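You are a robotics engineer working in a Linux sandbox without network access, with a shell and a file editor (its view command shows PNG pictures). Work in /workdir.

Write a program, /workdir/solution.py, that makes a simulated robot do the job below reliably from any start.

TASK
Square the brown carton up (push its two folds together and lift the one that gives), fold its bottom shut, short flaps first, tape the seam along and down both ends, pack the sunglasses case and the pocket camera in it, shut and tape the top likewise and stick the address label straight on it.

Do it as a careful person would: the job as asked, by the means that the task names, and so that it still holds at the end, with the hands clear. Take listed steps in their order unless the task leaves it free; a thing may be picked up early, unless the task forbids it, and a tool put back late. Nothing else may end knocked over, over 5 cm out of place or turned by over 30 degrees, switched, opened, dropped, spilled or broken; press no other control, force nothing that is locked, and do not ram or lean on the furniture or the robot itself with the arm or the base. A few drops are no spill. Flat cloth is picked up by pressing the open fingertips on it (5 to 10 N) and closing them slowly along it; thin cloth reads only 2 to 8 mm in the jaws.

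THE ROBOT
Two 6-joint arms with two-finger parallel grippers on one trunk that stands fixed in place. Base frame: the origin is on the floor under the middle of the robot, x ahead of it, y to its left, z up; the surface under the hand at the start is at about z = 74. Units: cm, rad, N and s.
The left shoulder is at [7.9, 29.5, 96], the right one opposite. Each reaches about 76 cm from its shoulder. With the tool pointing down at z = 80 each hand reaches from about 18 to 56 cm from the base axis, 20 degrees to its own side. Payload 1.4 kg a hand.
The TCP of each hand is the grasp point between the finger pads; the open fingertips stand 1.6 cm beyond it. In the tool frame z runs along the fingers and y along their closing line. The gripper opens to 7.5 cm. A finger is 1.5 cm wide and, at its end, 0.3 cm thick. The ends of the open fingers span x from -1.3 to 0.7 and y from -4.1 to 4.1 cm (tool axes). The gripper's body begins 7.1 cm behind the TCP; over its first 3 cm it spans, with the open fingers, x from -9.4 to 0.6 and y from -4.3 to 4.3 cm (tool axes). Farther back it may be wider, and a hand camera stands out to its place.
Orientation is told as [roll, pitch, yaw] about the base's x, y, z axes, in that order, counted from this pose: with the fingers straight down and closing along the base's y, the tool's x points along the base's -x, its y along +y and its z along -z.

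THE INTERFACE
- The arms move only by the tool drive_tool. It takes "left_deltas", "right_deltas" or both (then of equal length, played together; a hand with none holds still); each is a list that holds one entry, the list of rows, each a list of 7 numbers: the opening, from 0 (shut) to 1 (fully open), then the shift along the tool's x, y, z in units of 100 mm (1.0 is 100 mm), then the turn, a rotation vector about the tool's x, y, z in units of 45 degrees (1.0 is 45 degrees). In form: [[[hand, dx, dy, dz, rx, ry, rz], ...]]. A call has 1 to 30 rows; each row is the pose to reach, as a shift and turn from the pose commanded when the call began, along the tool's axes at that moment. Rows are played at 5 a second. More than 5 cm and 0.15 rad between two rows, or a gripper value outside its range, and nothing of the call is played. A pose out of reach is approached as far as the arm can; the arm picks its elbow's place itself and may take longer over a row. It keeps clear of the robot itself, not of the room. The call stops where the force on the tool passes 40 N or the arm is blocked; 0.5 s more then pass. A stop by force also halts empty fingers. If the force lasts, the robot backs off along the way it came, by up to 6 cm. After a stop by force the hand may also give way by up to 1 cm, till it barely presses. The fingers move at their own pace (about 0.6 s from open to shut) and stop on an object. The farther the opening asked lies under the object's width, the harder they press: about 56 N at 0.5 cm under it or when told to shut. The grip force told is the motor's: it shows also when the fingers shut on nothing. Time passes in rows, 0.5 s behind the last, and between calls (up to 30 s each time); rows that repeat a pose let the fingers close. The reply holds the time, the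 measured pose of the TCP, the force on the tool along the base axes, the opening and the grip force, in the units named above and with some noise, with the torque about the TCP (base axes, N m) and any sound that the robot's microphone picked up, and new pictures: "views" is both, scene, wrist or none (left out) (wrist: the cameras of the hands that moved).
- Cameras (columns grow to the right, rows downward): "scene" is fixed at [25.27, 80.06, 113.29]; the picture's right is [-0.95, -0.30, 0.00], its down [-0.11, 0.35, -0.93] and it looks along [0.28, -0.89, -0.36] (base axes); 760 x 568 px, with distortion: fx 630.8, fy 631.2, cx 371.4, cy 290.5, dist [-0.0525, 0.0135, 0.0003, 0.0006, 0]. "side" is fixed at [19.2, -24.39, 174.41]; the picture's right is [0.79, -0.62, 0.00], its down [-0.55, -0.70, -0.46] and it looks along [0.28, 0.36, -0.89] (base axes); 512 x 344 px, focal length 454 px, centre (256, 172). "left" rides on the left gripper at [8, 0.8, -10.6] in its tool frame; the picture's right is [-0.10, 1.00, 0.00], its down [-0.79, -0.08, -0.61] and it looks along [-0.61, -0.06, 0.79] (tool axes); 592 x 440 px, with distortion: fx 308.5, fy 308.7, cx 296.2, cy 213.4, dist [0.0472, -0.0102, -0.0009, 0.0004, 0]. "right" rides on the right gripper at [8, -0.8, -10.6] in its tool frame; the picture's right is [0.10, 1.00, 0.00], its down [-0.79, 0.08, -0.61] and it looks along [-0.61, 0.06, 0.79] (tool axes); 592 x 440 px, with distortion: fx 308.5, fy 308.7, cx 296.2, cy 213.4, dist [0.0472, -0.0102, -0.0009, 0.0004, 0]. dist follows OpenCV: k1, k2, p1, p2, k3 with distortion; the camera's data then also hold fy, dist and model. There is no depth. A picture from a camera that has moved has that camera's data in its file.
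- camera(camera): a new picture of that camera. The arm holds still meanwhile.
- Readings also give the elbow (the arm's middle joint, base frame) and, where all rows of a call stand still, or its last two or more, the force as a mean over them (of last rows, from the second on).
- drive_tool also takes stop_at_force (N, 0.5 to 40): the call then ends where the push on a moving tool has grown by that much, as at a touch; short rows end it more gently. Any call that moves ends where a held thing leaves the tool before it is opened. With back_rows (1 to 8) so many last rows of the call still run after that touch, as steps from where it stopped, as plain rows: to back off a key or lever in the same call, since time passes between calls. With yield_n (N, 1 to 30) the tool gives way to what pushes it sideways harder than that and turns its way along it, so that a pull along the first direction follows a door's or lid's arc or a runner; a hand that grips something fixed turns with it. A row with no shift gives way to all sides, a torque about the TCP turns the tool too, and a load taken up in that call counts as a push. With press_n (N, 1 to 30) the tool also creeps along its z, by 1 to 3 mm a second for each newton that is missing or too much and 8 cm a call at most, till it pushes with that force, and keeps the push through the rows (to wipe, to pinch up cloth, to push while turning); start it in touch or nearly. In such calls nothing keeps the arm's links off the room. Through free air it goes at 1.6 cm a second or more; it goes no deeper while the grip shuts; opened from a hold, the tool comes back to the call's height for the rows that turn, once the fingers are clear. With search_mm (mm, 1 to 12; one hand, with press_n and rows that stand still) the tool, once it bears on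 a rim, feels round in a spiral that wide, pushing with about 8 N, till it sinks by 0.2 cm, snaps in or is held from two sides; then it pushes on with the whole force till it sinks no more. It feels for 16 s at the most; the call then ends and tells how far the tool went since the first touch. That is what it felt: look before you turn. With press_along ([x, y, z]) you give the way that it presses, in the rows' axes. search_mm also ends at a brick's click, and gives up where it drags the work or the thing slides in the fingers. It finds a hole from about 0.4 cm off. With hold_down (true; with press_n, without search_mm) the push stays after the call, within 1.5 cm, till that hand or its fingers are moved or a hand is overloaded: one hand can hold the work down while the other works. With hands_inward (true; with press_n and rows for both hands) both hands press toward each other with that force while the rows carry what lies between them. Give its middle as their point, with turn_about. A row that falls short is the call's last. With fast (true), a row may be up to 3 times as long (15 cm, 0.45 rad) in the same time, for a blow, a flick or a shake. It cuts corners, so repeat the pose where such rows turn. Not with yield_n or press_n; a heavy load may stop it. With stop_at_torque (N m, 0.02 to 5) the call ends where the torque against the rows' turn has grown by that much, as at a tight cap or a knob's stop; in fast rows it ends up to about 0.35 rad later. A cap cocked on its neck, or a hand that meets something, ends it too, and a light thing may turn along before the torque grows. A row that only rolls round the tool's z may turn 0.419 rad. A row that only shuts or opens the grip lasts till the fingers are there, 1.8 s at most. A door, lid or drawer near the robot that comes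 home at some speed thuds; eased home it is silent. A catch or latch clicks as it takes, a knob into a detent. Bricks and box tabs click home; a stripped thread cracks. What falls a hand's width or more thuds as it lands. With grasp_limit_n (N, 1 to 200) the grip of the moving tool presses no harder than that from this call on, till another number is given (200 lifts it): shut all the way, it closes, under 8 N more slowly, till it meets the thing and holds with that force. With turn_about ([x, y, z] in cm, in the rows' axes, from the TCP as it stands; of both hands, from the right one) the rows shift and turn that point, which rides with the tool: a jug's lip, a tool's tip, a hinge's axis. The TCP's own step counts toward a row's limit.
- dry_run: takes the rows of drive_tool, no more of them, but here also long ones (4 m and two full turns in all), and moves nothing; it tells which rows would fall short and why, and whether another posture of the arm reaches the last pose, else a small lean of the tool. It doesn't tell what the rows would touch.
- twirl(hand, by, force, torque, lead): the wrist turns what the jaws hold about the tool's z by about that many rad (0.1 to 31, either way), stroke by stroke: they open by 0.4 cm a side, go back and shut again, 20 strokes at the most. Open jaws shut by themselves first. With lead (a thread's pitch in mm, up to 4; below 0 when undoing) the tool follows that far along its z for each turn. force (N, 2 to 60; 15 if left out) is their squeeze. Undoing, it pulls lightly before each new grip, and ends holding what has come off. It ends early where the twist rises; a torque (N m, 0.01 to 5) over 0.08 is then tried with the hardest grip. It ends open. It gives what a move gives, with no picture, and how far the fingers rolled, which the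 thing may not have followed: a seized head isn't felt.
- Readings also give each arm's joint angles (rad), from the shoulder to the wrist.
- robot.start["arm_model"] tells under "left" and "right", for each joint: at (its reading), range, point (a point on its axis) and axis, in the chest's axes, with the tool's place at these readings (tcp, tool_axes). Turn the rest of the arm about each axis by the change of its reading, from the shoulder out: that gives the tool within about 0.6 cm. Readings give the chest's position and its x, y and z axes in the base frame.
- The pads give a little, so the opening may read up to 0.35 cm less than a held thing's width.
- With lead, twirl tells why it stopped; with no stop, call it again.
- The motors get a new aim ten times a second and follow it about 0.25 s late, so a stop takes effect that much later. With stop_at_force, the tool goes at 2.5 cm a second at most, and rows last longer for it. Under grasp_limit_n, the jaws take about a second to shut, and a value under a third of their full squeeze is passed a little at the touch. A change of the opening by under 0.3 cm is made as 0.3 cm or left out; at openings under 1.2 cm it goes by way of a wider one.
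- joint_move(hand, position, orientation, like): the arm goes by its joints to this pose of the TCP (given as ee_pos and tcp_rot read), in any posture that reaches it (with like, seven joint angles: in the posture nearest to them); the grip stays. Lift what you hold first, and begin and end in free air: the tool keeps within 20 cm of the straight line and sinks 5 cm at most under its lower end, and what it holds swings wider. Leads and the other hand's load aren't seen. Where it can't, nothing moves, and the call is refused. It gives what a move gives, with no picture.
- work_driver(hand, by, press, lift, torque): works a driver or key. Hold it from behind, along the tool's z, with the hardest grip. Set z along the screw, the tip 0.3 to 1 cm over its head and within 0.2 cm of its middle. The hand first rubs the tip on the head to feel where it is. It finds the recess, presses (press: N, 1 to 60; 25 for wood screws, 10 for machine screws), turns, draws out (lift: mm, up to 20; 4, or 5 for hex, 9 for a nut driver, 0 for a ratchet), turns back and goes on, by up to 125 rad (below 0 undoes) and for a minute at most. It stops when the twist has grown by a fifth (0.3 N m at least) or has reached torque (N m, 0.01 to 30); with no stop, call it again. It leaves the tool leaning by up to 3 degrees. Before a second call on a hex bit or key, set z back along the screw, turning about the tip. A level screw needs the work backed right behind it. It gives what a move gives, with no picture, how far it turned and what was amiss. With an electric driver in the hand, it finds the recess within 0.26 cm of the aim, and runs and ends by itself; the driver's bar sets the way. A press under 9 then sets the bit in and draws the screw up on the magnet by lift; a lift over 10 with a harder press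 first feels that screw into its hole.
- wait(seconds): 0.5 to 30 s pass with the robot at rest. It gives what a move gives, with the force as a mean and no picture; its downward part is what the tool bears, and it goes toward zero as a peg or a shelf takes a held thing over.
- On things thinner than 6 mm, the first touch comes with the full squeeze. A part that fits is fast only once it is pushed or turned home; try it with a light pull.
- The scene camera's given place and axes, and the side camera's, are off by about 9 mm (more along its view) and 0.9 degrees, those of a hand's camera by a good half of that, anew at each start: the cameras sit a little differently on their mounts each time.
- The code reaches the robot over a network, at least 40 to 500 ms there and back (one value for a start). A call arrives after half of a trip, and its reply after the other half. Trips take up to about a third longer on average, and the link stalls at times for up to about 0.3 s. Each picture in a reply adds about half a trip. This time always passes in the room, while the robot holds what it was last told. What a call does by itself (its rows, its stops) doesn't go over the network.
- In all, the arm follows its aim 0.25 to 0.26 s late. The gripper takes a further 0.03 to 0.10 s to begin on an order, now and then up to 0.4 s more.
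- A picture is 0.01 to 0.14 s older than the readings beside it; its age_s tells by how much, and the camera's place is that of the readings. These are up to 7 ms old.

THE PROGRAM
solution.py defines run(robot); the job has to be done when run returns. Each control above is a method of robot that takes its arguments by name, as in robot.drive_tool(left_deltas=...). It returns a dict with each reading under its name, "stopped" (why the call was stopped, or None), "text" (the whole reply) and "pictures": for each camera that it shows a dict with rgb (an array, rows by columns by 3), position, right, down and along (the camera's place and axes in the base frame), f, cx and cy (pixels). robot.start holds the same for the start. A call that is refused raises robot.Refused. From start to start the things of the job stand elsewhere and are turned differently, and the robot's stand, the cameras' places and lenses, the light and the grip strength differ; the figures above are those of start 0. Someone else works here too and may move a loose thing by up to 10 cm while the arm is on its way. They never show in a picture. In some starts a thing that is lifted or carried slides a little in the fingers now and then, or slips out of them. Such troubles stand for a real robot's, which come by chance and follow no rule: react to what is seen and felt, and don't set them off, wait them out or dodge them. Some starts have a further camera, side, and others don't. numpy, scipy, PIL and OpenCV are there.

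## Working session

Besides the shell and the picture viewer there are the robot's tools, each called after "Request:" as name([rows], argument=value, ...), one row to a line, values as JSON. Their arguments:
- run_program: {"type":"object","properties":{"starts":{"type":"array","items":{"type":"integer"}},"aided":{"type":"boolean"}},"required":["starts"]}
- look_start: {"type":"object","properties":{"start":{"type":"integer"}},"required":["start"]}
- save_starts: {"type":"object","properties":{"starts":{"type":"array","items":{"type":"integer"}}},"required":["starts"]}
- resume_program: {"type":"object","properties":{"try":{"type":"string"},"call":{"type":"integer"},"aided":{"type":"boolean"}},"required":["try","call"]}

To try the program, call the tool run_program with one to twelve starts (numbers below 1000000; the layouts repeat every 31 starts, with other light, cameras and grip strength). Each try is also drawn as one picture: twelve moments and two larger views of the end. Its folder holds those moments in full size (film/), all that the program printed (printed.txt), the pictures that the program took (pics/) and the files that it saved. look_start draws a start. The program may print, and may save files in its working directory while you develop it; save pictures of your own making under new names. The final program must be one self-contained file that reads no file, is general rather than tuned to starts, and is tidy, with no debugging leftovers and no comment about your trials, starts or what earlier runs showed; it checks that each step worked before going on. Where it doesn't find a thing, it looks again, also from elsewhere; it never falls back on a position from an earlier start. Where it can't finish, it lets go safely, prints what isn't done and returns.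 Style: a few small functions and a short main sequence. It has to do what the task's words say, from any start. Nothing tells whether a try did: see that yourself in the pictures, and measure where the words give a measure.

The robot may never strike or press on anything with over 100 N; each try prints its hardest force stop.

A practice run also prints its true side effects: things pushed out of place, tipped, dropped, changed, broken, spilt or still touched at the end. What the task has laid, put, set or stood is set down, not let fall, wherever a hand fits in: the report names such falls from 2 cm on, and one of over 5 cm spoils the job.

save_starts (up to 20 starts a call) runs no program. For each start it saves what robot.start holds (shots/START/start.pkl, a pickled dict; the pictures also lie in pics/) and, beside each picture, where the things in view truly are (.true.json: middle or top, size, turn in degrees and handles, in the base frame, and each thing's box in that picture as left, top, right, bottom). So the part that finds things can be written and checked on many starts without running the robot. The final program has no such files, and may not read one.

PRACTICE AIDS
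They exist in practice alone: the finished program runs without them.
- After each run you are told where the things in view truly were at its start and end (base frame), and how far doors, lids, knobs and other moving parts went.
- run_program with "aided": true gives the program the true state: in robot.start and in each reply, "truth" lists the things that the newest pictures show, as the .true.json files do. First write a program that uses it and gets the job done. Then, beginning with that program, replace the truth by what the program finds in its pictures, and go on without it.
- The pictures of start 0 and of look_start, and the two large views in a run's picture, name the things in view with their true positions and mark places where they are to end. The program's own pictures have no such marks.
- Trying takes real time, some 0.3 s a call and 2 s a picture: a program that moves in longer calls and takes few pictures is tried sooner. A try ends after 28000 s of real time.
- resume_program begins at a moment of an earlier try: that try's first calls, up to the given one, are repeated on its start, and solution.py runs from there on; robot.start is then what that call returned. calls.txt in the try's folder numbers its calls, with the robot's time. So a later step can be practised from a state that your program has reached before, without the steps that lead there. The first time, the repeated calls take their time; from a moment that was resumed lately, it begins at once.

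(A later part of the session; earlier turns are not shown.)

```bash
cd /workdir && cat src/c_steps.py
```

```text
# ---------------------------------------------------------------- making up the carton

def rest_way(hand, swing=-40, lean=22):
    """Where a hand waits: swung in, with its camera on the work, or swung out of the other's way."""
    azimuth = swing * hand.side
    return Way(shoulder(hand.side) + turn(Z, azimuth) @ vec(22, 0, 2 + 0.4 * lean), tool(azimuth, lean), WIDE)


def resting(hand):
    return norm(hand.way.p - rest_way(hand).p) < 1


def above(hand, way, height):
    """A way raised to a height, and leaning out or in as far as the arm's reach needs there."""
    way = way.shifted(max(0, height - way.p[2]) * Z).pushing(ZERO)
    axis = np.cross(unit((way.p - shoulder(hand.side)) * (1, 1, 0)), Z)
    options = [(way._replace(R=turn(axis, angle) @ way.R),) for angle in sorted(range(-40, 70, 5), key=abs)]
    return easiest(options, lambda raised: hand.ease([raised]))[0]


def withdraw(job, *hands, height=103):
    job.rig.move({hand: above(hand, hand.way, height) for hand in hands})
    job.rig.travel({hand: rest_way(hand) for hand in job.rig.hands if hand in hands or hand.aside})
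    for hand in job.rig.hands:
        hand.aside = False


def approach(job, goals, height=103):
    """Bring hands over their goals and down to them, a resting hand making room."""
    plans = {hand: above(hand, way, height) for hand, way in goals.items()}
    for hand in job.rig.hands:
        hand.aside = hand not in goals and (hand.aside or resting(hand))
        if hand.aside:
            plans[hand] = rest_way(hand, 15)
    job.rig.travel(plans)
    job.rig.move(goals, hold=1, steer=0.8)


def fold_way(hand, flat, x, lean, out, inset=0.0):
    """The jaws so far open that, with the outer fingertip on the table, the inner one is level with a fold's crease."""
    fold, height = (LONG / 2, 0.42) if hand.side > 0 else (-LONG / 2 - SHORT, 0.68)
    spread = height / (sind(lean) * cosd(out))
    p = flat.at(x, fold + hand.side * (spread / 2 * cosd(lean) - inset), height / 2 + 0.15)
    return Way(p, flat.R @ turn(Y, -out) @ turn(X, -hand.side * lean) @ DOWN, spread - 0.6)


def fold_path(angle):
    """How far the right fingertip has gone with its fold when the carton is open by an angle."""
    return 13.3 * vec(0, 1 - cosd(angle), max(0, sind(angle) - 0.035))


def fold_ways(job, flat):
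    """Places on the two folds for the hands, and how easily they get there, clear of what stands beside the carton."""
    def ease(hand, way):
        high = way.shifted(flat.R @ fold_path(60)) if hand.side < 0 else way
        return hand.ease([way.shifted(0.9 * hand.side * flat.R[:, 1]), high], job.blocks())
    ways = {hand: easiest([(fold_way(hand, flat, 0, lean, 10),) for lean in ((19, 14) if hand.side > 0 else (19,))], functools.partial(ease, hand))[0]
            for hand in job.rig.hands}
    return ways, min(itertools.starmap(ease, ways.items()))


def make_room(job):
    """Slide the flat carton, if need be, to where both hands get at its folds."""
    flat = job.carton

    def ease(place):
        return min(fold_ways(job, place)[1], job.room_around(place.moved(y=-SHORT / 2), (HIGH / 2 + FLAP, (LONG + SHORT) / 2)) / 0.6,
                   (place.p[0] - job.edge - 6 - 17 * abs(sind(place.yaw))) / 2, (25 - abs(place.yaw)) / 10)

    def pressing(hand, x, out):
        return [fold_way(hand, place, x, 19, out, 5).shifted(0.7 * Z) for place in (flat, goal)]
    shifts = sorted(itertools.product(range(-14, 5, 2), range(-7, 8), (0, 0.5, 1)), key=lambda shift: norm(shift * vec(1, 1, flat.yaw / 4)))
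    goal, = easiest([(level(*flat.p + vec(dx, dy, 0), flat.yaw * (1 - share)),) for dx, dy, share in shifts], ease)
    job.note("room", ease(flat), ease(goal), goal.p - flat.p, goal.yaw - flat.yaw)
    if ease(goal) < ease(flat) + 0.4:
        return
    paths = {hand: easiest([(pressing(hand, x, out),) for x in (0, -3) for out in (10, 20, 30)], hand.ease)[0] for hand in job.rig.hands}
    approach(job, {hand: start.shifted(2.5 * Z) for hand, (start, _) in paths.items()}, 92)
    for k in (0, 1, 1):
        job.rig.move({hand: path[k].pushing(-5 * Z) for hand, path in paths.items()}, step=0.7, hold=2, steer=0.8 * k)
    job.rig.move({hand: end.shifted(2.5 * Z) for hand, (_, end) in paths.items()}, step=1.5)
    withdraw(job, *job.rig.hands)
    job.carton = goal
    job.find_lying([2])


def meet_folds(job):
    """Come down beside the folds and slide in against them. Tells the ways there, unless a finger has landed on something."""
    rig, tube = job.rig, job.carton
    across, ways = tube.R[:, 1], fold_ways(job, tube)[0]
    approach(job, {hand: way.shifted(1.1 * hand.side * across + 2.5 * Z) for hand, way in ways.items()}, 92)
    for gap, inward in ((1.1, 0), (0, 4)):
        rig.move({hand: way.shifted(gap * hand.side * across).pushing(-4 * Z - inward * hand.side * across) for hand, way in ways.items()}, step=0.5, hold=2)
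        job.note("meet")
    apart = norm(rig.left.p - rig.right.p) - norm(ways[rig.left].p - ways[rig.right].p)
    if abs(apart) < 1.5 and all(hand.p[2] < way.p[2] + 0.55 for hand, way in ways.items()):
        return [way._replace(p=hand.p) for hand, way in ways.items()]


def open_fold(job, low, fold, force):
    """Push the folds together and lift the right one. If it does not give, lower it again."""
    rig, left, right = job.rig, job.rig.left, job.rig.right

    def push(angle, newtons):
        """Tells how much nearer the fingertips are than on the flat carton."""
        top = fold.shifted(job.carton.R @ fold_path(angle))
        line = newtons * unit(top.p - low.p)
        rig.move({left: low.pushing(line * (1, 1, 0) - 4 * Z), right: top.pushing(-line)}, step=0.7, hold=1)
        job.note("push", angle, newtons, norm(low.p - fold.p) - norm(left.p - right.p))
        return norm(low.p - fold.p) - norm(left.p - right.p)
    for angle, newtons, least, most in [(0, 9, -1, 2.5), (10, 14, -1, 3), (10, force, -1, 4), (20, force, -1, 4), (28, 19, -1, 4), (40, 11, 1.5, 4), (52, 7, 2, 7)]:
        nearer = push(angle, newtons)
        if nearer < least and not MOCK:
            push(10, 3)
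        if not least < nearer < most and not MOCK:
            break


def foot_way(job, tube, lean):
    """The left fingertips at the foot of the left wall, leaning away from it, and how easily they get there."""
    def ease(way):
        return job.rig.left.ease([way, way.shifted(lean / 25 * tube.R[:, 1])], job.blocks())
    way, = easiest([(Way(tube.at(0, LONG / 2 + 0.4, 0.4), tube.R @ turn(Y, -out) @ turn(X, -lean) @ DOWN, 0),) for out in (10, 0, 20)], ease)
    return way, ease(way)


def corner_way(tube, angle, spread=4.5):
    """The right jaws astride the opened carton's upper right edge."""
    lean = np.interp(angle, (20, 60), (19, 31))
    corner = vec(0, -LONG / 2 - BOARD - SHORT * cosd(angle), 2 * BOARD + SHORT * sind(angle))
    lower_tip = corner + spread * sind(lean) * vec(0, np.tan(np.radians(min(lean, 90 - angle))), -1)
    return Way(tube.at(*lower_tip + spread / 2 * turn(X, lean) @ Y), tube.R @ turn(Y, -12) @ turn(X, lean) @ DOWN, spread)


def crease_walls(job):
    """Slide the opened carton away from the tape gun and bend its walls past square, so that they spring back to it."""
    rig, left, right, tube = job.rig, job.rig.left, job.rig.right, job.carton
    across, sliding_at = tube.R[:, 1], max(55, job.opened + 8)

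    def ease(slide):
        return min(foot_way(job, tube.moved(y=-slide), 48)[1], right.ease([corner_way(tube.moved(y=-slide), angle) for angle in (90, 110, 135)]))

    def squeeze(angle, slide, lean):
        foot, corner = foot_way(job, tube.moved(y=-slide), lean)[0], corner_way(tube.moved(y=-slide), angle)
        diagonal = tube.R @ vec(0, LONG + SHORT * cosd(angle), -SHORT * sind(angle))
        push = diagonal * min(5 + 3 * (angle - job.opened), 50) / (LONG * SHORT * sind(angle))
        return {left: foot.pushing(-push * (1, 1, 0)), right: corner.pushing(push)}
    slide, = easiest([(slide,) for slide in range(13)], ease)
    lean = 19 if slide else 48
    start = {hand: way.pushing(ZERO).shifted(1.5 * hand.side * across) for hand, way in squeeze(job.opened, 0, lean).items()}
    approach(job, {hand: way.shifted(3 * Z) for hand, way in start.items()}, 96)
    rig.move({left: start[left], right: start[right].shifted(0.5 * Z)}, step=1)
    steps = [(angle, 0, lean) for angle in np.arange(job.opened, sliding_at, 10)] + [(sliding_at, slide * k / 3, lean) for k in (1, 2, 3)]
    for step in steps + [(angle, slide, 48) for angle in np.linspace(sliding_at, 104, 6)]:
        rig.settle(squeeze(*step), within=0.8, tries=2, firmly=True, step=1)
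        job.note("crease", *step)
    job.carton, left.bias, right.bias = tube.moved(y=-slide), ZERO, ZERO
    right.move(right.way.pushing(2 * across - 12 * Z), hold=1)
    job.note("steep")
    left.move(above(left, foot_way(job, job.carton, 25)[0].shifted(10 * across), TABLE + 15))
    job.note("left gone")
    right.move(*(corner_way(job.carton, angle).pushing(-10 * Z) for angle in (120, 137)), step=0.7)
    rig.call("wait", seconds=20)
    job.note("pressed")
    right.move(*(corner_way(job.carton, angle).pushing(-force * Z) for angle, force in ((115, 3), (95, 0))), step=1)
    job.note("released")


def square_up(job):
    job.find_lying([2])
    for force in (23, 25, 27, 29, 30, 30, 30, 30):
        if job.opened > 8:
            crease_walls(job)
        else:
            make_room(job)
            if ways := meet_folds(job):
                open_fold(job, *ways, force)
        job.rig.move({hand: hand.way.pushing(ZERO).shifted(4 * Z + hand.side * job.carton.R[:, 1]) for hand in job.rig.hands}, step=1)
        withdraw(job, *job.rig.hands)
        job.opened = 90
        job.find_lying([2, 14, 28, 42, 58, 74, 90])
        if job.opened > 80:
            return
    raise Trouble("the carton did not open")


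def flap_grip(spot, lean, along=0.0, tilt=90.0):
    """The far long flap of an upright carton (tilt 90), or the upper one of a lying carton (0), in the jaws."""
    R = spot.R @ turn(Y, tilt - 90)
    return Way(spot.p + R @ vec(SHORT / 2 + BOARD / 2, along, HIGH / 2 + FLAP - 3), R @ tool(90, lean))


def stand_up(job, spot, foot):
    """Take the lying carton by its upper flap and stand it on a spot. foot: its lower end's length."""
    hand, tube = job.rig.right, job.carton
    middle = tube.moved(0, -SHORT * cosd(job.opened), SHORT * (sind(job.opened) - 0.5) + BOARD)

    def path(lean, along, first):
        ways = [flap_grip(middle, lean, along, 0)._replace(R=flap_grip(middle, lean, along, first).R)]
        for tilt in np.linspace(first, 90, 5):
            share = (tilt - first) / (90 - first)
            x, y, _ = middle.p + share * (spot.p - middle.p)
            z = TABLE + (HIGH / 2 + foot) * sind(tilt) + (SHORT / 2 + BOARD) * cosd(tilt) + 2 * min(1, 4 * share)
            ways.append(flap_grip(level(x, y, z, tube.yaw + share * (spot.yaw - tube.yaw)), lean, along, tilt))
        ways[1] = ways[1]._replace(p=ways[0].p + 3.5 * Z)
        return [ways[0].shifted(-5 * ways[0].R[:, 2])] + ways
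    options = [(lean, along, first) for first in (15, 25, 35) for lean in (40, 30, 50, 60) for along in (0, -3, 3)]
    before, start, lifted, *ways = path(*easiest(options, lambda *option: hand.ease(path(*option), [DECK])))
    approach(job, {hand: before.jaws(5.5)})
    hand.move(start, step=2, hold=1)
    job.note("at flap")
    hand.move(start.jaws(1.8), lifted.jaws(0), step=1, hold=3, grasp_limit_n=25)
    job.note("pinched")
    hand.move(*ways, step=2.5, hold=1, steer=0.8)
    job.note("upright")
    hand.move(ways[-1].shifted(-2.3 * Z), step=1, hold=1)
    hand.set_jaws(3)
    hand.move(hand.way.shifted(-5 * hand.way.R[:, 2]))
    withdraw(job, hand)
    job.carton = spot.moved(z=foot + HIGH)


def bend_short_flap(job, end, start, goal):
    """Pinch a short flap and bend it. Inward it ends between the long ones, which keeps the carton square."""
    box, sense = job.find_upright(), np.sign(goal)

    def way(angle, reach, lean, out):
        hinge = box.at(0, end * LONG / 2)
        return Way(hinge + box.R @ turn(X, end * angle) @ vec(-1.5, 0, reach), box.R @ turn(X, end * lean) @ tool(0, out))

    def path(out):
        first = start + 15 * sense
        bends = [(angle, 4.5, angle) for angle in (*np.linspace(first, goal, 5)[1:], 0.57 * goal)]
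        return [way(*w, out) for w in ((start, 10, first + 7 * sense), (start, 4.5, first), (start + 12 * sense, 4.5, first), *bends, (0.54 * goal, 11, 0.54 * goal))]
    hands = job.rig.hands[::-int(end * np.sign(start + goal))]
    hand, out = easiest([(hand, out) for out in (28, 20, 36, 10) for hand in hands], lambda hand, out: hand.ease(path(out), job.blocks()))
    over, down, pinch, *bend, back, free = path(out)
    approach(job, {hand: over.jaws(4.5)})
    hand.move(down, step=2, hold=1)
    hand.move(pinch.jaws(0), hold=3, grasp_limit_n=20)
    job.note("pinched", hand.name, out)
    hand.move(*bend, hold=1)
    job.note("bent")
    hand.move(back)
    hand.set_jaws(3)
    hand.move(free)
    withdraw(job, hand)
    job.flaps[int(end < 0)] = 0.45 * goal


def on_flap(hinge, inward, angle, reach, force, gap=0.6):
    """The point on the outer face of a flap that is folded by an angle, and a push against it there."""
    along, outward = cosd(angle) * Z + sind(angle) * inward, sind(angle) * Z - cosd(angle) * inward
    return hinge + reach * along + gap * outward, -force * outward


def fold_short_flaps(job):
    for end in (1, -1):
        bend_short_flap(job, end, 0, 62)
    rig, box = job.rig, job.find_upright()

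    def ways(angle, reach, force, gap=0.6, lean=None):
        plans = {}
        for hand in rig.hands:
            p, push = on_flap(box.at(0, hand.side * LONG / 2), -hand.side * box.R[:, 1], angle, reach, force, gap)
            plans[hand] = Way(p, box.R @ tool(-90 * hand.side, lean or 48 - angle / 10), 4.5, push)
        return plans
    approach(job, ways(10, 5.5, 0, 3.5))
    for angle in range(20, 131, 10):
        rig.move(ways(angle, np.interp(angle, (40, 100), (5.5, 4.8)), np.interp(angle, (25, 60, 130), (0, 2.5, 3.5))), step=1, steer=0.5, firmly=True)
        job.note("flaps")
    rig.move(ways(140, 4.8, 6), step=1)
    rig.call("wait", seconds=30)
    job.note("pressed")
    for plans in (ways(100, 4.8, 0, lean=34), ways(45, 4.8, 0, 2, 34), ways(10, 9, 0, 2, 34)):
        rig.move(plans, step=1.5)
    withdraw(job, *rig.hands)
    job.flaps[:2] = 86


def drag_to(job, spot, near_enough=1.5):
    """Slide the open carton to a spot by one of its long flaps."""
    hand, box = job.rig.right, job.find_upright()
    goal = spot.moved(z=box.p[2] - TABLE)
    if norm(goal.p - box.p) < near_enough and abs(goal.yaw - box.yaw) < 7:
        return

    def path(back, lean):
        start, end = (flap_grip(frame.moved(-back, 0, -HIGH / 2), lean, -2) for frame in (box, goal))
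        return [start.shifted(5 * Z), start, end.shifted(0.2 * Z), end.shifted(5 * Z)]
    options = itertools.product((0, SHORT + BOARD), (35, 45, 55, 25, 15))
    over, start, end, free = path(*easiest(options, lambda *option: hand.ease(path(*option), [DECK])))
    approach(job, {hand: over.jaws(5)})
    hand.move(start, step=2, hold=1)
    hand.set_jaws(0, grasp_limit_n=20)
    hand.move(end, step=2, hold=1)
    hand.set_jaws(3.5)
    hand.move(free)
    withdraw(job, hand)
    job.carton = goal


def fold_long_flaps(job):
    rig, box = job.rig, job.find_upright()
    axes = {rig.left: box.R @ tool(0, 50), rig.right: box.R @ tool(125, 50, -20)}

    def ways(angle, reach, force, gap=0.6):
        plans = {}
        for hand in rig.hands:
            hinge = box.at(-hand.side * SHORT / 2, hand.side * np.interp(angle, (68, 92), (0, 1.5)), BOARD / 2)
            p, push = on_flap(hinge, hand.side * box.R[:, 0], angle, reach, force, gap)
            plans[hand] = Way(p, axes[hand], 0, push)
        return plans
    approach(job, ways(0, 5.5, 0, 3.5))
    for angle in range(0, 85, 7):
        rig.settle(ways(angle, 5.5, 0.28 * min(angle, 11 + 0.28 * angle)), within=0.3, tries=4, firmly=True, step=1)
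        job.note("flaps", angle, rig.left.bias, rig.right.bias)
    rig.move(ways(92, 5.5, 11), step=1)
    rig.call("wait", seconds=30)
    job.note("pressed")
    for plans in (ways(70, 5.5, 2), ways(50, 6, 0, 1), ways(40, 8, 0, 3)):
        rig.move(plans, step=1.5)
    withdraw(job, *rig.hands)
    job.flaps[2:] = 53


def on_short_wall(hand, middle, R, force=0.0, gap=0.0):
    inward = -hand.side * middle.R[:, 1]
    return Way(middle.p - (LONG / 2 + BOARD + gap) * inward, R, 0, force * inward)


def carry_between(job, places, axes, force):
    """Clamp the carton's short walls between two fingertips and take the point midway through the places."""
    rig, gap = job.rig, 0.0

    def held(k, **options):
        return {hand: on_short_wall(hand, places[k], axes[hand][k], **options) for hand in rig.hands}
    approach(job, held(0, gap=2.8))
    for _ in range(2):
        rig.move(held(0, force=force, gap=gap), step=1, hold=2)
        gap += (norm(rig.left.p - rig.right.p) - norm(rig.left.way.p - rig.right.way.p)) / 2
        job.note("held", gap)
    for k in range(1, len(places)):
        rig.move(held(k, force=force, gap=gap), step=1.2, hold=1, steer=0.4)
        job.note("carried")
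    rig.move(held(-1, gap=2.8), step=1)
    withdraw(job, *rig.hands)


def turn_back(job):
    """Slide the shut carton round until it faces the robot again."""
    start, end = job.find_upright().moved(z=-HIGH / 2), job.spot.at(4, 2)
    places = [level(*(start.p + share * (end - start.p))[:2], start.p[2], (1 - share) * start.yaw) for share in np.linspace(0, 1, 5)]

    def ease(hand, R):
        return min(hand.ease([on_short_wall(hand, place, R, gap=gap) for gap in (1.5, 2.8)], [(place, CARTON), DECK]) for place in places[::4])
    axes = {hand: [max((tool(-azimuth * hand.side, lean, roll) for azimuth in (60, 75, 90, 105) for lean in (35, 45, 55) for roll in range(-90, 91, 30)),
                       key=lambda R: ease(hand, R))] * len(places) for hand in job.rig.hands}
    carry_between(job, places, axes, 3)
    job.carton = places[-1].moved(z=HIGH / 2)


def lay_on_side(job):
    """Lift the carton by its near side, so that it swings over, and lay it down with its open end toward the robot."""
    start, hands = job.find_upright().moved(-4.5, 0, -HIGH / 2 - 1), job.rig.hands
    shares, heights = (0, 0.2, 0.45, 0.75, 1, 1, 1), TABLE + vec(start.p[2] - TABLE, 13.5, 16, 18, 18.5, 14.5, 11.6)

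    def plan(dx, dy):
        end = job.spot.at(dx, dy)
        places = [level(*(start.p + share * (end - start.p))[:2], z, (1 - share) * start.yaw) for share, z in zip(shares, heights)]

        def rolled(hand, lean):
            return [turn(Y, 60 * share - lean) @ turn(X, -45 * hand.side) @ DOWN for share in shares]

        def ease(hand, axes):
            return hand.ease([on_short_wall(hand, place, R, gap=2.8) for place, R in zip(places, axes)], job.blocks() + [DECK])
        axes = {hand: easiest([(rolled(hand, lean),) for lean in (50, 60, 40, 68)], lambda axes: ease(hand, axes))[0] for hand in hands}
        return places, axes, min(ease(hand, axes[hand]) for hand in hands)
    places, axes, _ = easiest((plan(dx, dy) for dy in (3, 0, 7, 11) for dx in (7, 4, 1)), lambda places, axes, ease: ease)
    carry_between(job, places, axes, 7)
    job.carton, job.flaps = level(*(places[-1].p + X)[:2], TABLE, 0), np.zeros(4)
    job.find_lying([90], 0.5)
```

```bash
cd /workdir && cat src/d_taping.py src/e_packing.py src/f_label.py; cat dev/harness.py dev/x9.py dev/mk
```

```text
# ---------------------------------------------------------------- the tape gun

GUN_AXES = DOWN @ turn(Z, 180)    # in the hand that tapes with it


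def handle_grip(gun, lean=None):
    """The grip for taping, or with a lean the one turned the other way round, for shifting the gun."""
    R = gun.R @ (GUN_AXES if lean is None else tool(0, lean))
    return Way(gun.at(*HANDLE) + R @ FINGERTIP, R, 5.5)


def grip_gun(job, grip):
    hand = job.rig.left
    approach(job, {hand: grip.shifted(7 * Z)}, 98)
    hand.move(grip, step=2, hold=1)
    hand.set_jaws(0, grasp_limit_n=200)
    job.note("gun gripped")
    hand.work_with(load=GUN_WEIGHT, load_at=grip.R.T @ (job.gun.at(1.2) - grip.p) + FINGERTIP)
    job.gun = None


def release_gun(job, gun, grip):
    hand = job.rig.left
    hand.settle(grip.jaws(0).shifted(0.8 * Z))
    hand.work_with()
    hand.move(grip.jaws(0), step=1, hold=1)
    hand.set_jaws(5.5)
    hand.move(hand.way.shifted(7 * Z))
    job.gun = gun
    job.note("gun released")
    withdraw(job, hand)


def parking_place(job):
    """Where the gun lies between uses: turned on its board so that the hand can take it for taping."""
    home = job.gun_home

    def place(angle, nearer):
        R = turn(Z, angle)
        return Frame(home.at(*ROLL - nearer * X) - R @ ROLL, R)
    options = [(angle, nearer) for angle in (-55, -62, -70) for nearer in (6, 9, 12, 3)]
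    return place(*easiest(options, lambda *option: job.rig.left.ease([handle_grip(place(*option))], [DECK])))


def shift_gun(job, goal):
    hand, gun = job.rig.left, job.find_gun()
    lean, = easiest([(10,), (20,), (30,), (40,)], lambda lean: hand.ease([handle_grip(gun, lean), handle_grip(goal, lean)]))
    grip_gun(job, handle_grip(gun, lean))
    hand.move(*(handle_grip(place, lean).jaws(0).shifted(1.2 * Z) for place in (gun, goal)), step=2)
    release_gun(job, goal, handle_grip(goal, lean))


def gun_way(box, along, height, slope, push=ZERO):
    """The roller's middle over the seam, with the handle leading at a slope. Heights count from the shut flaps."""
    forward, up = vec(0, -cosd(slope), -sind(slope)), vec(0, -sind(slope), cosd(slope))
    R = box.R @ np.column_stack([forward, up, -X]) @ GUN_AXES
    return Way(box.at(0, along, height + 0.45), R, 0, box.R @ push)


def roll(hand, box, along, height, slope, push=ZERO):
    """Move the roller, and tell how far along the seam and how high it has got."""
    hand.move(gun_way(box, along, height, slope, push), step=1.2, hold=1, steer=0.5)
    hand.rig.job.note("roll", along, height, slope, box.local(hand.p) - 0.45 * Z)
    return box.local(hand.p)[1:] - (0, 0.45)


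def roll_up_wall(hand, box):
    """Start a strip on the near wall and carry it over the edge. Tells where on the top it has got to."""
    wall = -LONG / 2 - BOARD - ROLLER_RADIUS
    hand.move(gun_way(box, 0, 4, 60), gun_way(box, wall - 2.5, 3.5, 80), gun_way(box, wall - 2.5, -4.5, 80), hold=1, steer=0.8)
    for _ in range(2):
        wall, _ = roll(hand, box, wall, -4.5, 80, 4 * Y)
    for height, force in ((-2.5, 4), (-0.8, 3), (2, 0)):
        roll(hand, box, wall, height, 80, force * Y)
    roll(hand, box, wall + 2.2, 2, 77)
    return wall + 2.2


def roll_along_top(hand, box, start, slope):
    """Lay tape from a start until the roller drops over the far edge. Tells where that wall is."""
    _, top = roll(hand, box, start, ROLLER_RADIUS, slope, -6 * Z)
    for along in np.linspace(start, 7, int((7 - start) / 3) + 2)[1:]:
        _, last = roll(hand, box, along, top, np.interp(along, (start, 7), (slope, 40)), -6 * Z)
    for along in range(8, 16):
        wall, height = roll(hand, box, along, top, 38, -6 * Z)
        if height < last - 0.6 or MOCK and along == 11:
            return wall, last - ROLLER_RADIUS
    raise Trouble("the tape gun did not find the carton's far edge")


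def roll_down_and_cut(hand, box, wall, top):
    roll(hand, box, wall + 0.3, top - 1.2, 33)
    for down in (1.5, 3, 4.8):
        wall, _ = roll(hand, box, wall, top - down, 30, -4 * Y)
    hand.rig.heard = ""
    for slope in (40, 48, 54, 60, 66):
        roll(hand, box, wall, top - 4.8, slope, -4 * Y)
        if "snap" in hand.rig.heard:
            break
    hand.move(gun_way(box, wall + 2.5, top - 4, 45), gun_way(box, wall + 2.5, 4, 45), step=2)


def hold_flaps(job, box):
    """Press both long flaps shut at the near end, a finger on each."""
    hand = job.rig.right
    way = Way(box.at(0, -7, 0.45), box.R @ tool(90, 45), 5.6)
    approach(job, {hand: way.shifted(7 * Z)})
    for height, force in ((2.5, 8), (0.7, 13), (0.2, 18)):
        hand.move(way.shifted(height * Z).pushing(-force * Z), step=1.2, hold=1, steer=0.7)
    job.note("flaps held")


def hold_beside_seam(job, box):
    """Pin the carton to the table, out of the gun's way."""
    hand = job.rig.right
    way = Way(box.at(5.7, 0, 0.45), box.R @ tool(135, 55, -75), 0)
    hand.move(hand.way.pushing(ZERO).shifted(4 * Z), step=2)
    hand.move(way.shifted(4 * Z), hold=1, steer=0.8)
    for force in (6, 16):
        hand.move(way.pushing(-force * Z), step=1.2, hold=1, steer=0.7)
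    job.note("held beside")


def tape_seam(job):
    """Tack the flaps shut with half a strip, then lay one strip from wall to wall."""
    rig, hand = job.rig, job.rig.left
    box, gun = job.find_upright(), job.find_gun()
    grip = handle_grip(gun)
    grip_gun(job, grip)
    hand.move(grip.jaws(0).shifted(10 * Z), step=2)
    hand.work_with(GUN_AXES.T @ (ROLLER - HANDLE), hand.load, hand.load_at)
    ready = gun_way(box, 14, 7, 35)
    rig.travel({hand: ready.shifted(box.R @ vec(-8, 0, 0))})
    hold_flaps(job, box)
    hand.move(ready, gun_way(box, -1, 4, 45), hold=1, steer=0.8)
    hand.move(gun_way(box, -1, 2.5, 45), hold=1, steer=0.8)
    job.snap("right", "scene")
    roll_down_and_cut(hand, box, *roll_along_top(hand, box, -1, 45))
    hold_beside_seam(job, box)
    start = roll_up_wall(hand, box)
    job.snap("right", "scene")
    roll_down_and_cut(hand, box, *roll_along_top(hand, box, start, 75))
    rig.right.move(rig.right.way.pushing(ZERO).shifted(4 * Z), step=2)
    withdraw(job, rig.right)
    hand.move(ready.shifted(box.R @ vec(-8, 0, 0)))
    hand.work_with(FINGERTIP, hand.load, hand.load_at)
    rig.travel({hand: grip.jaws(0).shifted(10 * Z)})
    job.flaps[:] = 90
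    release_gun(job, gun, grip)


# ---------------------------------------------------------------- packing

PACKING_TILT = -13    # lifts the hand's camera clear of the short flap
GRIP_HEIGHT = {"case": 1.5, "camera": 0.9}    # of the fingertips over the item's underside


def item_grip(job, item, name):
    """The grip across an item that comes nearest to the hand's tilt in the carton."""
    def way(flip, lean, sideways):
        R = item.R @ turn(Y, sideways) @ tool(flip, lean)
        return Way(vec(*item.p[:2], TRAY_TOP + GRIP_HEIGHT[name] + abs(sideways) / 25) + abs(sideways) / 50 * R[:, 2], R, WIDE)

    def ease(*option):
        grip = way(*option)
        return min(job.rig.right.joints(grip.shifted(3 * Z))[1] / 3, clearance(job.rig.right.balls(grip), job.blocks(name)) / 0.3)
    options = itertools.product((90, -90), (PACKING_TILT, -5, 3, 11, 20), (0, -8, 8, -16, 16, -24, 24, -32, 32, -40, 40))
    return way(*easiest(sorted(options, key=lambda option: 2 * option[1] + abs(option[2])), ease))


def in_carton(box, x, height, lean, grip=0.0, tilt=PACKING_TILT):
    """The fingertips over the carton's floor, with the wrist leaning back from the far wall."""
    return Way(box.at(x, 2, BOARD + height - HIGH), box.R @ turn(Y, -lean) @ tool(-90, tilt), grip)


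def packing_spot(job):
    """The free place nearest to the work spot where the right hand fits down into the carton."""
    def ease(spot):
        if not job.is_free(spot, 4.5, 1.5):
            return -100
        box = spot.moved(z=HIGH + BOARD)
        ways = [in_carton(box, *way) for way in ((0.5, 1.5, 9), (0.5, 8, 8), (3.3, 1, 15), (5, 5.5, 18), (-1.2, 2.5, 6))]
        return min(job.rig.right.joints(way)[1] for way in ways) / 4
    shifts = sorted(itertools.product((0, -2, -4, -6), range(6, -12, -2), (35, 45)), key=lambda shift: norm(vec(*shift) / (1, 1, 4)))
    return easiest([(level(*job.spot.at(dx, dy), yaw),) for dx, dy, yaw in shifts], ease)[0]


def pack(job, name, x, lean):
    """Set an item down on the carton's floor. Tells where the carton is."""
    hand, box = job.rig.right, job.find_upright()
    grip = item_grip(job, job.find_loose(name), name)
    approach(job, {hand: above(hand, grip, grip.p[2] + 7)}, 98)
    hand.move(grip.shifted(3 * Z), grip, step=2, hold=1)
    hand.set_jaws(0, grasp_limit_n=30)
    job.note("gripped", job.where(name))
    del job.loose[name]
    over = above(hand, in_carton(box, 0.5, 10, 8), TABLE + HIGH + FLAP + 6)
    hand.move(grip.jaws(0).shifted(3 * Z), above(hand, grip.jaws(0), over.p[2] + 1), step=2.5)
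    job.rig.travel({hand: over})
    hand.settle(over)
    job.note("over")
    job.snap("right")
    height = GRIP_HEIGHT[name]
    for way in (above(hand, in_carton(box, 0.5, 10, 8), TABLE + HIGH + 4), in_carton(box, 0.7, 8, 8), in_carton(box, x, height + 4.4, lean), in_carton(box, x, height + 0.2, lean)):
        hand.move(way, step=1.5, hold=1, steer=0.3)
        job.note("down", job.where(name))
    hand.set_jaws(SIZES[name][0] + 0.7)
    job.note("released", job.where(name))
    hand.move(in_carton(box, x, 5.5, lean, None), step=2)
    return box


def leave_carton(job, box):
    hand = job.rig.right
    way = in_carton(box, 0.5, 8, 8, 2)
    hand.move(way, above(hand, way, TABLE + HIGH + 4), above(hand, way, TABLE + HIGH + FLAP + 3), step=2)
    withdraw(job, hand)


def pack_both(job):
    """The case goes down in the middle and is slid to the near wall, the camera beside it."""
    hand = job.rig.right
    box = pack(job, "case", 0.5, 10)
    hand.move(*(in_carton(box, *way) for way in ((1.5, 5.5, 10), (4.8, 5.5, 20), (4.8, 2.5, 20), (-1.2, 2.5, 6), (-0.5, 5.5, 6))), step=1.2)
    job.note("slid", job.where("case"))
    leave_carton(job, box)
    leave_carton(job, pack(job, "camera", 3.3, 17))


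# ---------------------------------------------------------------- the label

OFF_SEAM = 2.3
PINCHED_AT, BENDS_AT, SAG = -4.4, -1.9, 14    # along the label; degrees that it hangs beyond the jaws' slope


class Pinch(NamedTuple):
    """How the jaws hold the label's end: turned from end-on toward a side, and sloping along it and across it."""
    turned: float
    roll: float
    pitch: float
    twist: float

    def way(self, label):
        R = label.R @ turn(Y, self.pitch) @ tool(self.turned, 90 - self.twist, self.roll)
        return Way(label.at(PINCHED_AT, -2 * sind(self.turned), 0.1), R, 0)

    def hanging(self, way):
        """The label as it hangs from the jaws."""
        R = way.R @ tool(self.turned, 90, self.roll).T
        return Frame(way.p + R @ vec(BENDS_AT - PINCHED_AT, 2 * sind(self.turned), 0), R @ turn(Y, SAG)).moved(-BENDS_AT)

    def resting_on(self, label):
        """The shut jaws, as high as their slope lifts the end of a label that lies flat."""
        way = self.way(label)
        held = self.hanging(way)
        return way.shifted((label.p[2] - min(held.at(BENDS_AT, y)[2] for y in (-LABEL_WIDTH / 2, LABEL_WIDTH / 2))) * Z)


def label_plan(job, label, box):
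    """The hand and pinch that bend the label least and reach both feeder and carton, the goal, and the pinch there."""
    @functools.cache
    def laying(hand, turned, roll):
        def ease(goal, pinch):
            way = pinch.resting_on(goal)
            return min(hand.joints(way.shifted(8 * Z))[1] / 8, hand.ease([way], [(box.moved(z=-HIGH / 2 - 0.3), CARTON), DECK]) / 0.7)
        goals = [Frame(box.at(x, 0, 0.45), box.R @ turn(Z, -90 * hand.side)) for x in (OFF_SEAM, -OFF_SEAM)]
        options = [(goal, Pinch(turned, roll, pitch, twist)) for twist in (0, 10, 20, 30) for pitch in (25, 35, 15) for goal in goals]
        option = easiest(options, ease)
        return ease(*option), *option

    def ease(hand, pinch):
        way = pinch.way(label).jaws(2.5)
        reach = min(hand.joints(w)[1] for w in (way, way.shifted(-3 * way.R[:, 2]), way.shifted(3 * Z))) / 6
        return min(reach, clearance(hand.balls(way), job.blocks("label") + [DECK]) / 0.1, laying(hand, *pinch[:2])[0]) if reach > 0 else reach - 10

    def awkwardness(option):
        hand, pinch = option
        return np.degrees(np.arccos(abs(pinch.way(label).R[2, 1]))) + abs(pinch.turned) / 2 + 20 * (hand.side > 0)
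    pinches = itertools.product(range(-105, 106, 15), (-90, 90), (15, 25, 35), (0, 10, 20, 30))
    hand, pinch = easiest(sorted(itertools.product(job.rig.hands, itertools.starmap(Pinch, pinches)), key=awkwardness), ease)
    job.note("plan", hand.name, *pinch, round(ease(hand, pinch), 1), *laying(hand, *pinch[:2])[2][2:], round(box.local(laying(hand, *pinch[:2])[1].p)[0]), round(laying(hand, *pinch[:2])[1].yaw))
    return hand, pinch, *laying(hand, *pinch[:2])[1:]


def take_label(job, hand, pinch, label):
    way = pinch.way(label).jaws(2.5)
    before = way.shifted(-3 * way.R[:, 2])
    approach(job, {hand: before}, 96)
    hand.settle(before)
    job.snap(hand.name)
    hand.move(way, step=1, hold=1, steer=0.5)
    job.note("at label", job.lab())
    shut = pinch.resting_on(label)
    hand.move(shut.jaws(0), step=0.5, hold=4, grasp_limit_n=20)
    job.note("pinched", job.lab())
    hand.move(shut.shifted(3 * Z), above(hand, shut, 99), step=1.5)
    job.note("lifted", job.lab())


def facing_way(hand, thing, clear_of):
    """A pose whose camera looks at a flat thing as squarely as the arm allows."""
    way = functools.partial(viewing_way, thing.p)

    def ease(*option):
        return min(hand.ease([way(*option)]), gap_between(hand.balls(way(*option)), clear_of) / 5, way(*option).p[2] - 96)
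    options = itertools.product(range(0, 360, 20), (30, 42, 54), (36, 30))
    return way(*easiest(sorted(options, key=lambda option: tool(*option[:2])[:, 2] @ thing.R[:, 2]), ease))


def lay_label(job, hand, pinch, goal):
    """Line the hanging label up by the other hand's camera, set its far corner down, and lower the rest."""
    def low_corner(label):
        downhill = -np.copysign(1, label.R[2, 1]) * label.R[:, 1]
        return label.at(LABEL_LENGTH / 2) + LABEL_WIDTH / 2 * downhill, downhill
    hover = pinch.way(goal)
    hover = hover.shifted((goal.p[2] + 3 - low_corner(pinch.hanging(hover))[0][2]) * Z)
    job.rig.travel({hand: above(hand, hover, 99)})
    hand.settle(hover)
    job.rig.travel({hand.other: facing_way(hand.other, pinch.hanging(hover), hand.balls(hover))})
    label = job.find_hanging_label(hand.other, pinch.hanging(hover))
    corner, downhill = low_corner(label)
    straighten = turn(Z, heading(goal.R[:, 1]) - heading(label.R[:, 1]))
    arm, downhill = straighten @ (hover.p - corner), straighten @ downhill
    pivot = goal.at(LABEL_LENGTH / 2) + LABEL_WIDTH / 2 * unit(downhill * (1, 1, 0))
    axis = straighten @ label.R[:, 1]
    slope = np.degrees(np.arctan2(arm @ np.cross(goal.R[:, 0], axis), -arm @ goal.R[:, 0]))
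    ways = [Way(pivot + turn(axis, angle - slope) @ arm, straighten @ hover.R) for angle in np.linspace(slope, 7, 5)]
    job.note("hanging", job.lab(), heading(straighten[:, 0]), slope)
    hand.settle(ways[0].shifted(2 * Z))
    for way in ways:
        hand.move(way, step=1, hold=1, steer=0.5)
        job.note("lay", job.lab())


def dab(hand, way):
    hand.move(way.shifted(2 * Z), hold=1, steer=0.8)
    hand.move(way.pushing(-7 * Z), step=1, hold=3)


def press_label(job, holder, goal):
    """Pin the label's far end, take the jaws off it, and press it on all over."""
    hand, point = holder.other, goal.at(3.8) + 2 * holder.way.R[:, 2] @ goal.R[:, 1] * goal.R[:, 1]
    leaving = holder.way.shifted(-3 * unit(holder.way.R[:, 2] * (1, 1, 0))).jaws(1.2)

    def ease(way):
        return min(gap_between(hand.balls(way), holder.balls(holder.way)) / 3, hand.ease([way, way.shifted(4 * Z)], [DECK]))
    outward = heading(point - shoulder(hand.side))
    way, = easiest([(Way(point, tool(outward + aside, lean), 0),) for lean in (20, 35, 50) for aside in (0, 30, -30, 60, -60)], ease)
    job.rig.travel({hand: above(hand, way.shifted(-8 * way.R[:, 2]), 96)})
    dab(hand, way)
    job.note("pressed", job.lab())
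    holder.set_jaws(1.2)
    holder.move(leaving, step=0.7, hold=1)
    job.note("let go", job.lab())
    holder.move(above(holder, leaving.shifted(-3 * leaving.R[:, 2]), 97))
    job.rig.travel({holder: rest_way(holder, 15)})
    holder.aside = True
    for along, across in itertools.product((3.8, 0, -3.8), (-2.2, 2.2)):
        hand.move(hand.way.pushing(ZERO).shifted(2 * Z))
        dab(hand, way._replace(p=goal.at(along, across)))
    job.note("dabbed", job.lab())
    hand.move(hand.way.pushing(ZERO).shifted(2 * Z))
    withdraw(job, hand)


def stick_label(job):
    label, box = job.find_loose("label"), job.find_upright()
    hand, taking, goal, laying = label_plan(job, label, box)
    take_label(job, hand, taking, label)
    lay_label(job, hand, laying, goal)
    press_label(job, hand, goal)

# ======== dev harness
import builtins, pickle, base64, traceback
np.set_printoptions(precision=1, suppress=True, linewidth=250)
RESUME = None
QUIET = ()
def print(*a, **k):
    s = ' '.join(' '.join(f'{x:.2f}'.rstrip('0').rstrip('.') if isinstance(x, float) else str(x) for x in a).split()).replace('[ ', '[')
    with open('out.txt', 'a') as f: builtins.print(s, file=f)
def enc(o):
    if isinstance(o, tuple) and hasattr(o, '_fields'): return ('@', type(o).__name__, [enc(x) for x in o])
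    if isinstance(o, dict): return {k: enc(v) for k, v in o.items()}
    if isinstance(o, (list, tuple)): return type(o)(enc(x) for x in o)
    return o
def dec(o):
    if isinstance(o, tuple) and len(o) == 3 and isinstance(o[0], str) and o[0] == '@': return globals()[o[1]](*[dec(x) for x in o[2]])
    if isinstance(o, dict): return {k: dec(v) for k, v in o.items()}
    if isinstance(o, (list, tuple)): return type(o)(dec(x) for x in o)
    return o
_call = Rig.call
def call(self, name, **kw):
    r = _call(self, name, **kw); self.n += 1
    self.T.update({t['name']: t for t in r.get('truth') or []}); self.fresh = {t['name'] for t in r.get('truth') or []}
    if r.get('stopped') or 'out of reach' in r['text']: print(f'[{self.n}] STOP', r.get('stopped'), [l[:150] for l in r['text'].split('\n') if 'out of reach' in l])
    if r.get('heard') and r['heard'] != 'rip': print(f'[{self.n}] heard', r['heard'])
    if 'left_ee_pos' in r: self.last = r
    if not MOCK:
        with open('replies.pkl', 'ab') as f: pickle.dump((self.n, {k: v for k, v in r.items() if k != 'pictures'}), f)
        job = self.job
        with open('state.pkl', 'ab') as f: pickle.dump((self.n, enc(dict(T=self.T, hands=[{k: v for k, v in vars(h).items() if k != 'rig'} for h in self.hands], job={k: v for k, v in vars(job).items() if k not in ('rig', 'pictures')}))), f)
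    return r
Rig.call = call; Rig.n = 0; Rig.last = {}; Rig.fresh = (); Rig.T = {}; MOCK = False
def brief(T):
    c = T.get('brown carton'); o = []
    if c: o.append(f"C{c['centre']}y{c['yaw']:.0f}t{c['tilt']}".replace(' ', ''))
    for n, t in sorted(T.items()):
        if 'now' in t and abs(t['now']) > 0.5 and n.split()[2:] not in (['back', 'wall'], ['right', 'wall']): o.append(''.join(w[0] for w in n.split()[2:]) + f"={t['now']:.0f}")
    return ' '.join(o)
def note(self, tag, *a):
    g = self.rig
    if MOCK or tag in QUIET: return
    if tag == 'roll': return print(f'[{g.n}]', *a, gunerr(g), brief(g.T).split()[0], 'RIP' * ('rip' in (g.last.get('heard') or '')))
    print(f'[{g.n}]', tag, *a, *[f"{h.name[0].upper()}{h.p}e{h.way.p - h.p}" + (f'w{h.opening}' if h.way.grip == 0 and h.opening > 0.05 else '') for h in g.hands if not (resting(h) or h.aside)], gunerr(g), brief(g.T), 'RIP' * ('rip' in (g.last.get('heard') or '')))
def gunerr(g):
    h = g.left
    if norm(h.point) < 10 or 'blue tape gun' not in g.fresh: return ''
    return f"g{np.array(g.T['blue tape gun']['centre']) - (h.p - h.R @ GUN_AXES @ ROLLER)}"
def wall(T, k): return np.array(T['brown carton' + k]['centre'])
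NAMES = {'case': 'sunglasses case', 'camera': 'pocket camera', 'label': 'address label', 'tape gun': 'blue tape gun'}
def true_frame(T, what):
    if what in NAMES: t = T[NAMES[what]]; return level(*t['centre'], t['yaw'] + 90 * (what != 'tape gun'))
    if what == 'tray': return true_frame(T, 'case').moved(4.5)
    if what == 'lying carton': t = T['brown carton']; return level(*t['centre'], t['yaw'] + 90)
    if abs(wall(T, '')[2] - wall(T, ' back wall')[2]) > 7: return level(*(wall(T, '') + wall(T, ' back wall')) / 2, wrap(T['brown carton']['yaw'] + 90, 180))
    a, b = wall(T, ' left wall'), wall(T, ' right wall'); return level(*(a + b) / 2, wrap(heading(a - b) - 90, 180))
class TrueJob(Job):
    note = note
    def __init__(s, robot):
        pic = dict(position=[0, 0, 0], right=X, down=Y, along=Z)
        fake = type('F', (), dict(start=dict(pictures=dict(left=pic, right=pic), **{n + k: v for n in ('left', 'right') for k, v in (('_ee_pos', [30, 0, 100]), ('_tcp_rot', [0, 0, 0]), ('_gripper_width', 7.5))})))
        Job.__init__(s, fake if RESUME else robot); s.rig.robot = robot; s.rig.job = s; s.rig.T = {t['name']: t for t in robot.start.get('truth') or []}; s.gauge = ZERO; s.done = 0
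        if RESUME:
            s.rig.n, st = pickle.loads(base64.b64decode(RESUME)); st = dec(st); s.rig.T = {**st['T'], **s.rig.T}; vars(s).update(st['job'])
            for h, d in zip(s.rig.hands, st['hands']): vars(h).update(d)
    def seen(s, what, frame, numbers, share, views, model):
        try:
            t = true_frame(s.rig.T, what)
            if what == 'lying carton' and not s.gauge.any(): s.gauge = frame.p - t.p
            err = f'err{(frame.p - t.p - s.gauge)[:2]}{wrap(frame.yaw - t.yaw, 180):.0f}'
        except KeyError: err = ''
        if 'seen' not in QUIET or share < 0.6: print(f'[{s.rig.n}] seen', what, frame.p[:2], round(frame.yaw), np.round(numbers) if len(numbers) else '', f'q{share * 100:.0f}', err)
        ims = []
        for v in views:
            P = model(frame, *numbers); E = v.edges(P, 3); im = v.rgb.copy()
            for p, w in zip(v.project(E.mix @ corners_of(P)), E.weight): cv2.circle(im, tuple(np.int32(np.clip(p, -999, 999) * 16).tolist()), 22, (0, 255, 0) if w > 0 else (255, 0, 0), -1, cv2.LINE_AA, 4)
            ims.append(im)
        with open('views.pkl', 'ab') as f: pickle.dump((s.rig.n, what, enc(frame), numbers, share, dict(s.rig.T), [dict(jpg=cv2.imencode('.png', v.rgb)[1], camera=enc(v.camera), focal=v.focal, centre=v.centre, grey=v.hand.grey) for v in views]), f)
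        cv2.imwrite(f'seen_{s.rig.n:03}.jpg', np.hstack(ims)[:, :, ::-1])
    def where(s, name): return s.rig.T.get(NAMES[name], {}).get('centre', '')
    def lab(s):
        t = s.rig.T.get('address label'); return f"{t['centre']} y{t['yaw']} t{t['tilt']} {t.get('foot_top_z')}" if t else ''
    def snap(s, *names):
        for c in names: s.rig.call('camera', camera=c)
def run(robot):
    job = TrueJob(robot)
    try: experiment(job)
    except Exception: print(' | '.join(traceback.format_exc().split('\n')[-7:][::-1]))
def step(job, f, *a):
    f(job, *a); job.note('== ' + f.__name__)
STEPS = [(survey,), (square_up,), (stand_up, 'job.spot', 'FLAP'), (fold_short_flaps,), (drag_to, 'job.tape_spot'), (fold_long_flaps,), (shift_gun, 'parking_place(job)'), (tape_seam,),
         (turn_back,), (lay_on_side,), (stand_up, 'job.spot', '0.5'), (drag_to, 'packing_spot(job)'), (pack_both,), (drag_to, 'job.spot', '3'), (fold_short_flaps,),
         (drag_to, 'job.tape_spot'), (fold_long_flaps,), (tape_seam,), (shift_gun, 'job.gun_home'), (stick_label,)]
def experiment(job):
    while job.done < (UNTIL or len(STEPS)):
        f, *a = STEPS[job.done]; job.done += 1
        step(job, f, *[eval(x, globals(), dict(job=job)) for x in a])
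    job.snap('left', 'right')
#!/usr/bin/env python3
# mk exp.py [run_prefix call]  -> solution.py (dev build)
import sys,glob,pickle,base64
s=''.join(open(f).read() for f in sorted(glob.glob('/workdir/src/*.py')))+open('/workdir/dev/harness.py').read()
if len(sys.argv)>2:
    f=open(sorted(glob.glob(f'/workdir/runs/{sys.argv[2]}*'))[-1]+'/state.pkl','rb')
    while True:
        st=pickle.load(f)
        if st[0]==int(sys.argv[3]): break
    s=s.replace('RESUME = None','RESUME = '+repr(base64.b64encode(pickle.dumps(st)).decode()))
import os
s=s.replace('QUIET = ()','QUIET = '+repr(tuple(os.environ.get('Q','').split(',')))+'; UNTIL = '+os.environ.get('U','0'))
compile(s,'s','exec')
open('/workdir/solution.py','w').write(s+open('/workdir/dev/'+sys.argv[1]).read())
```

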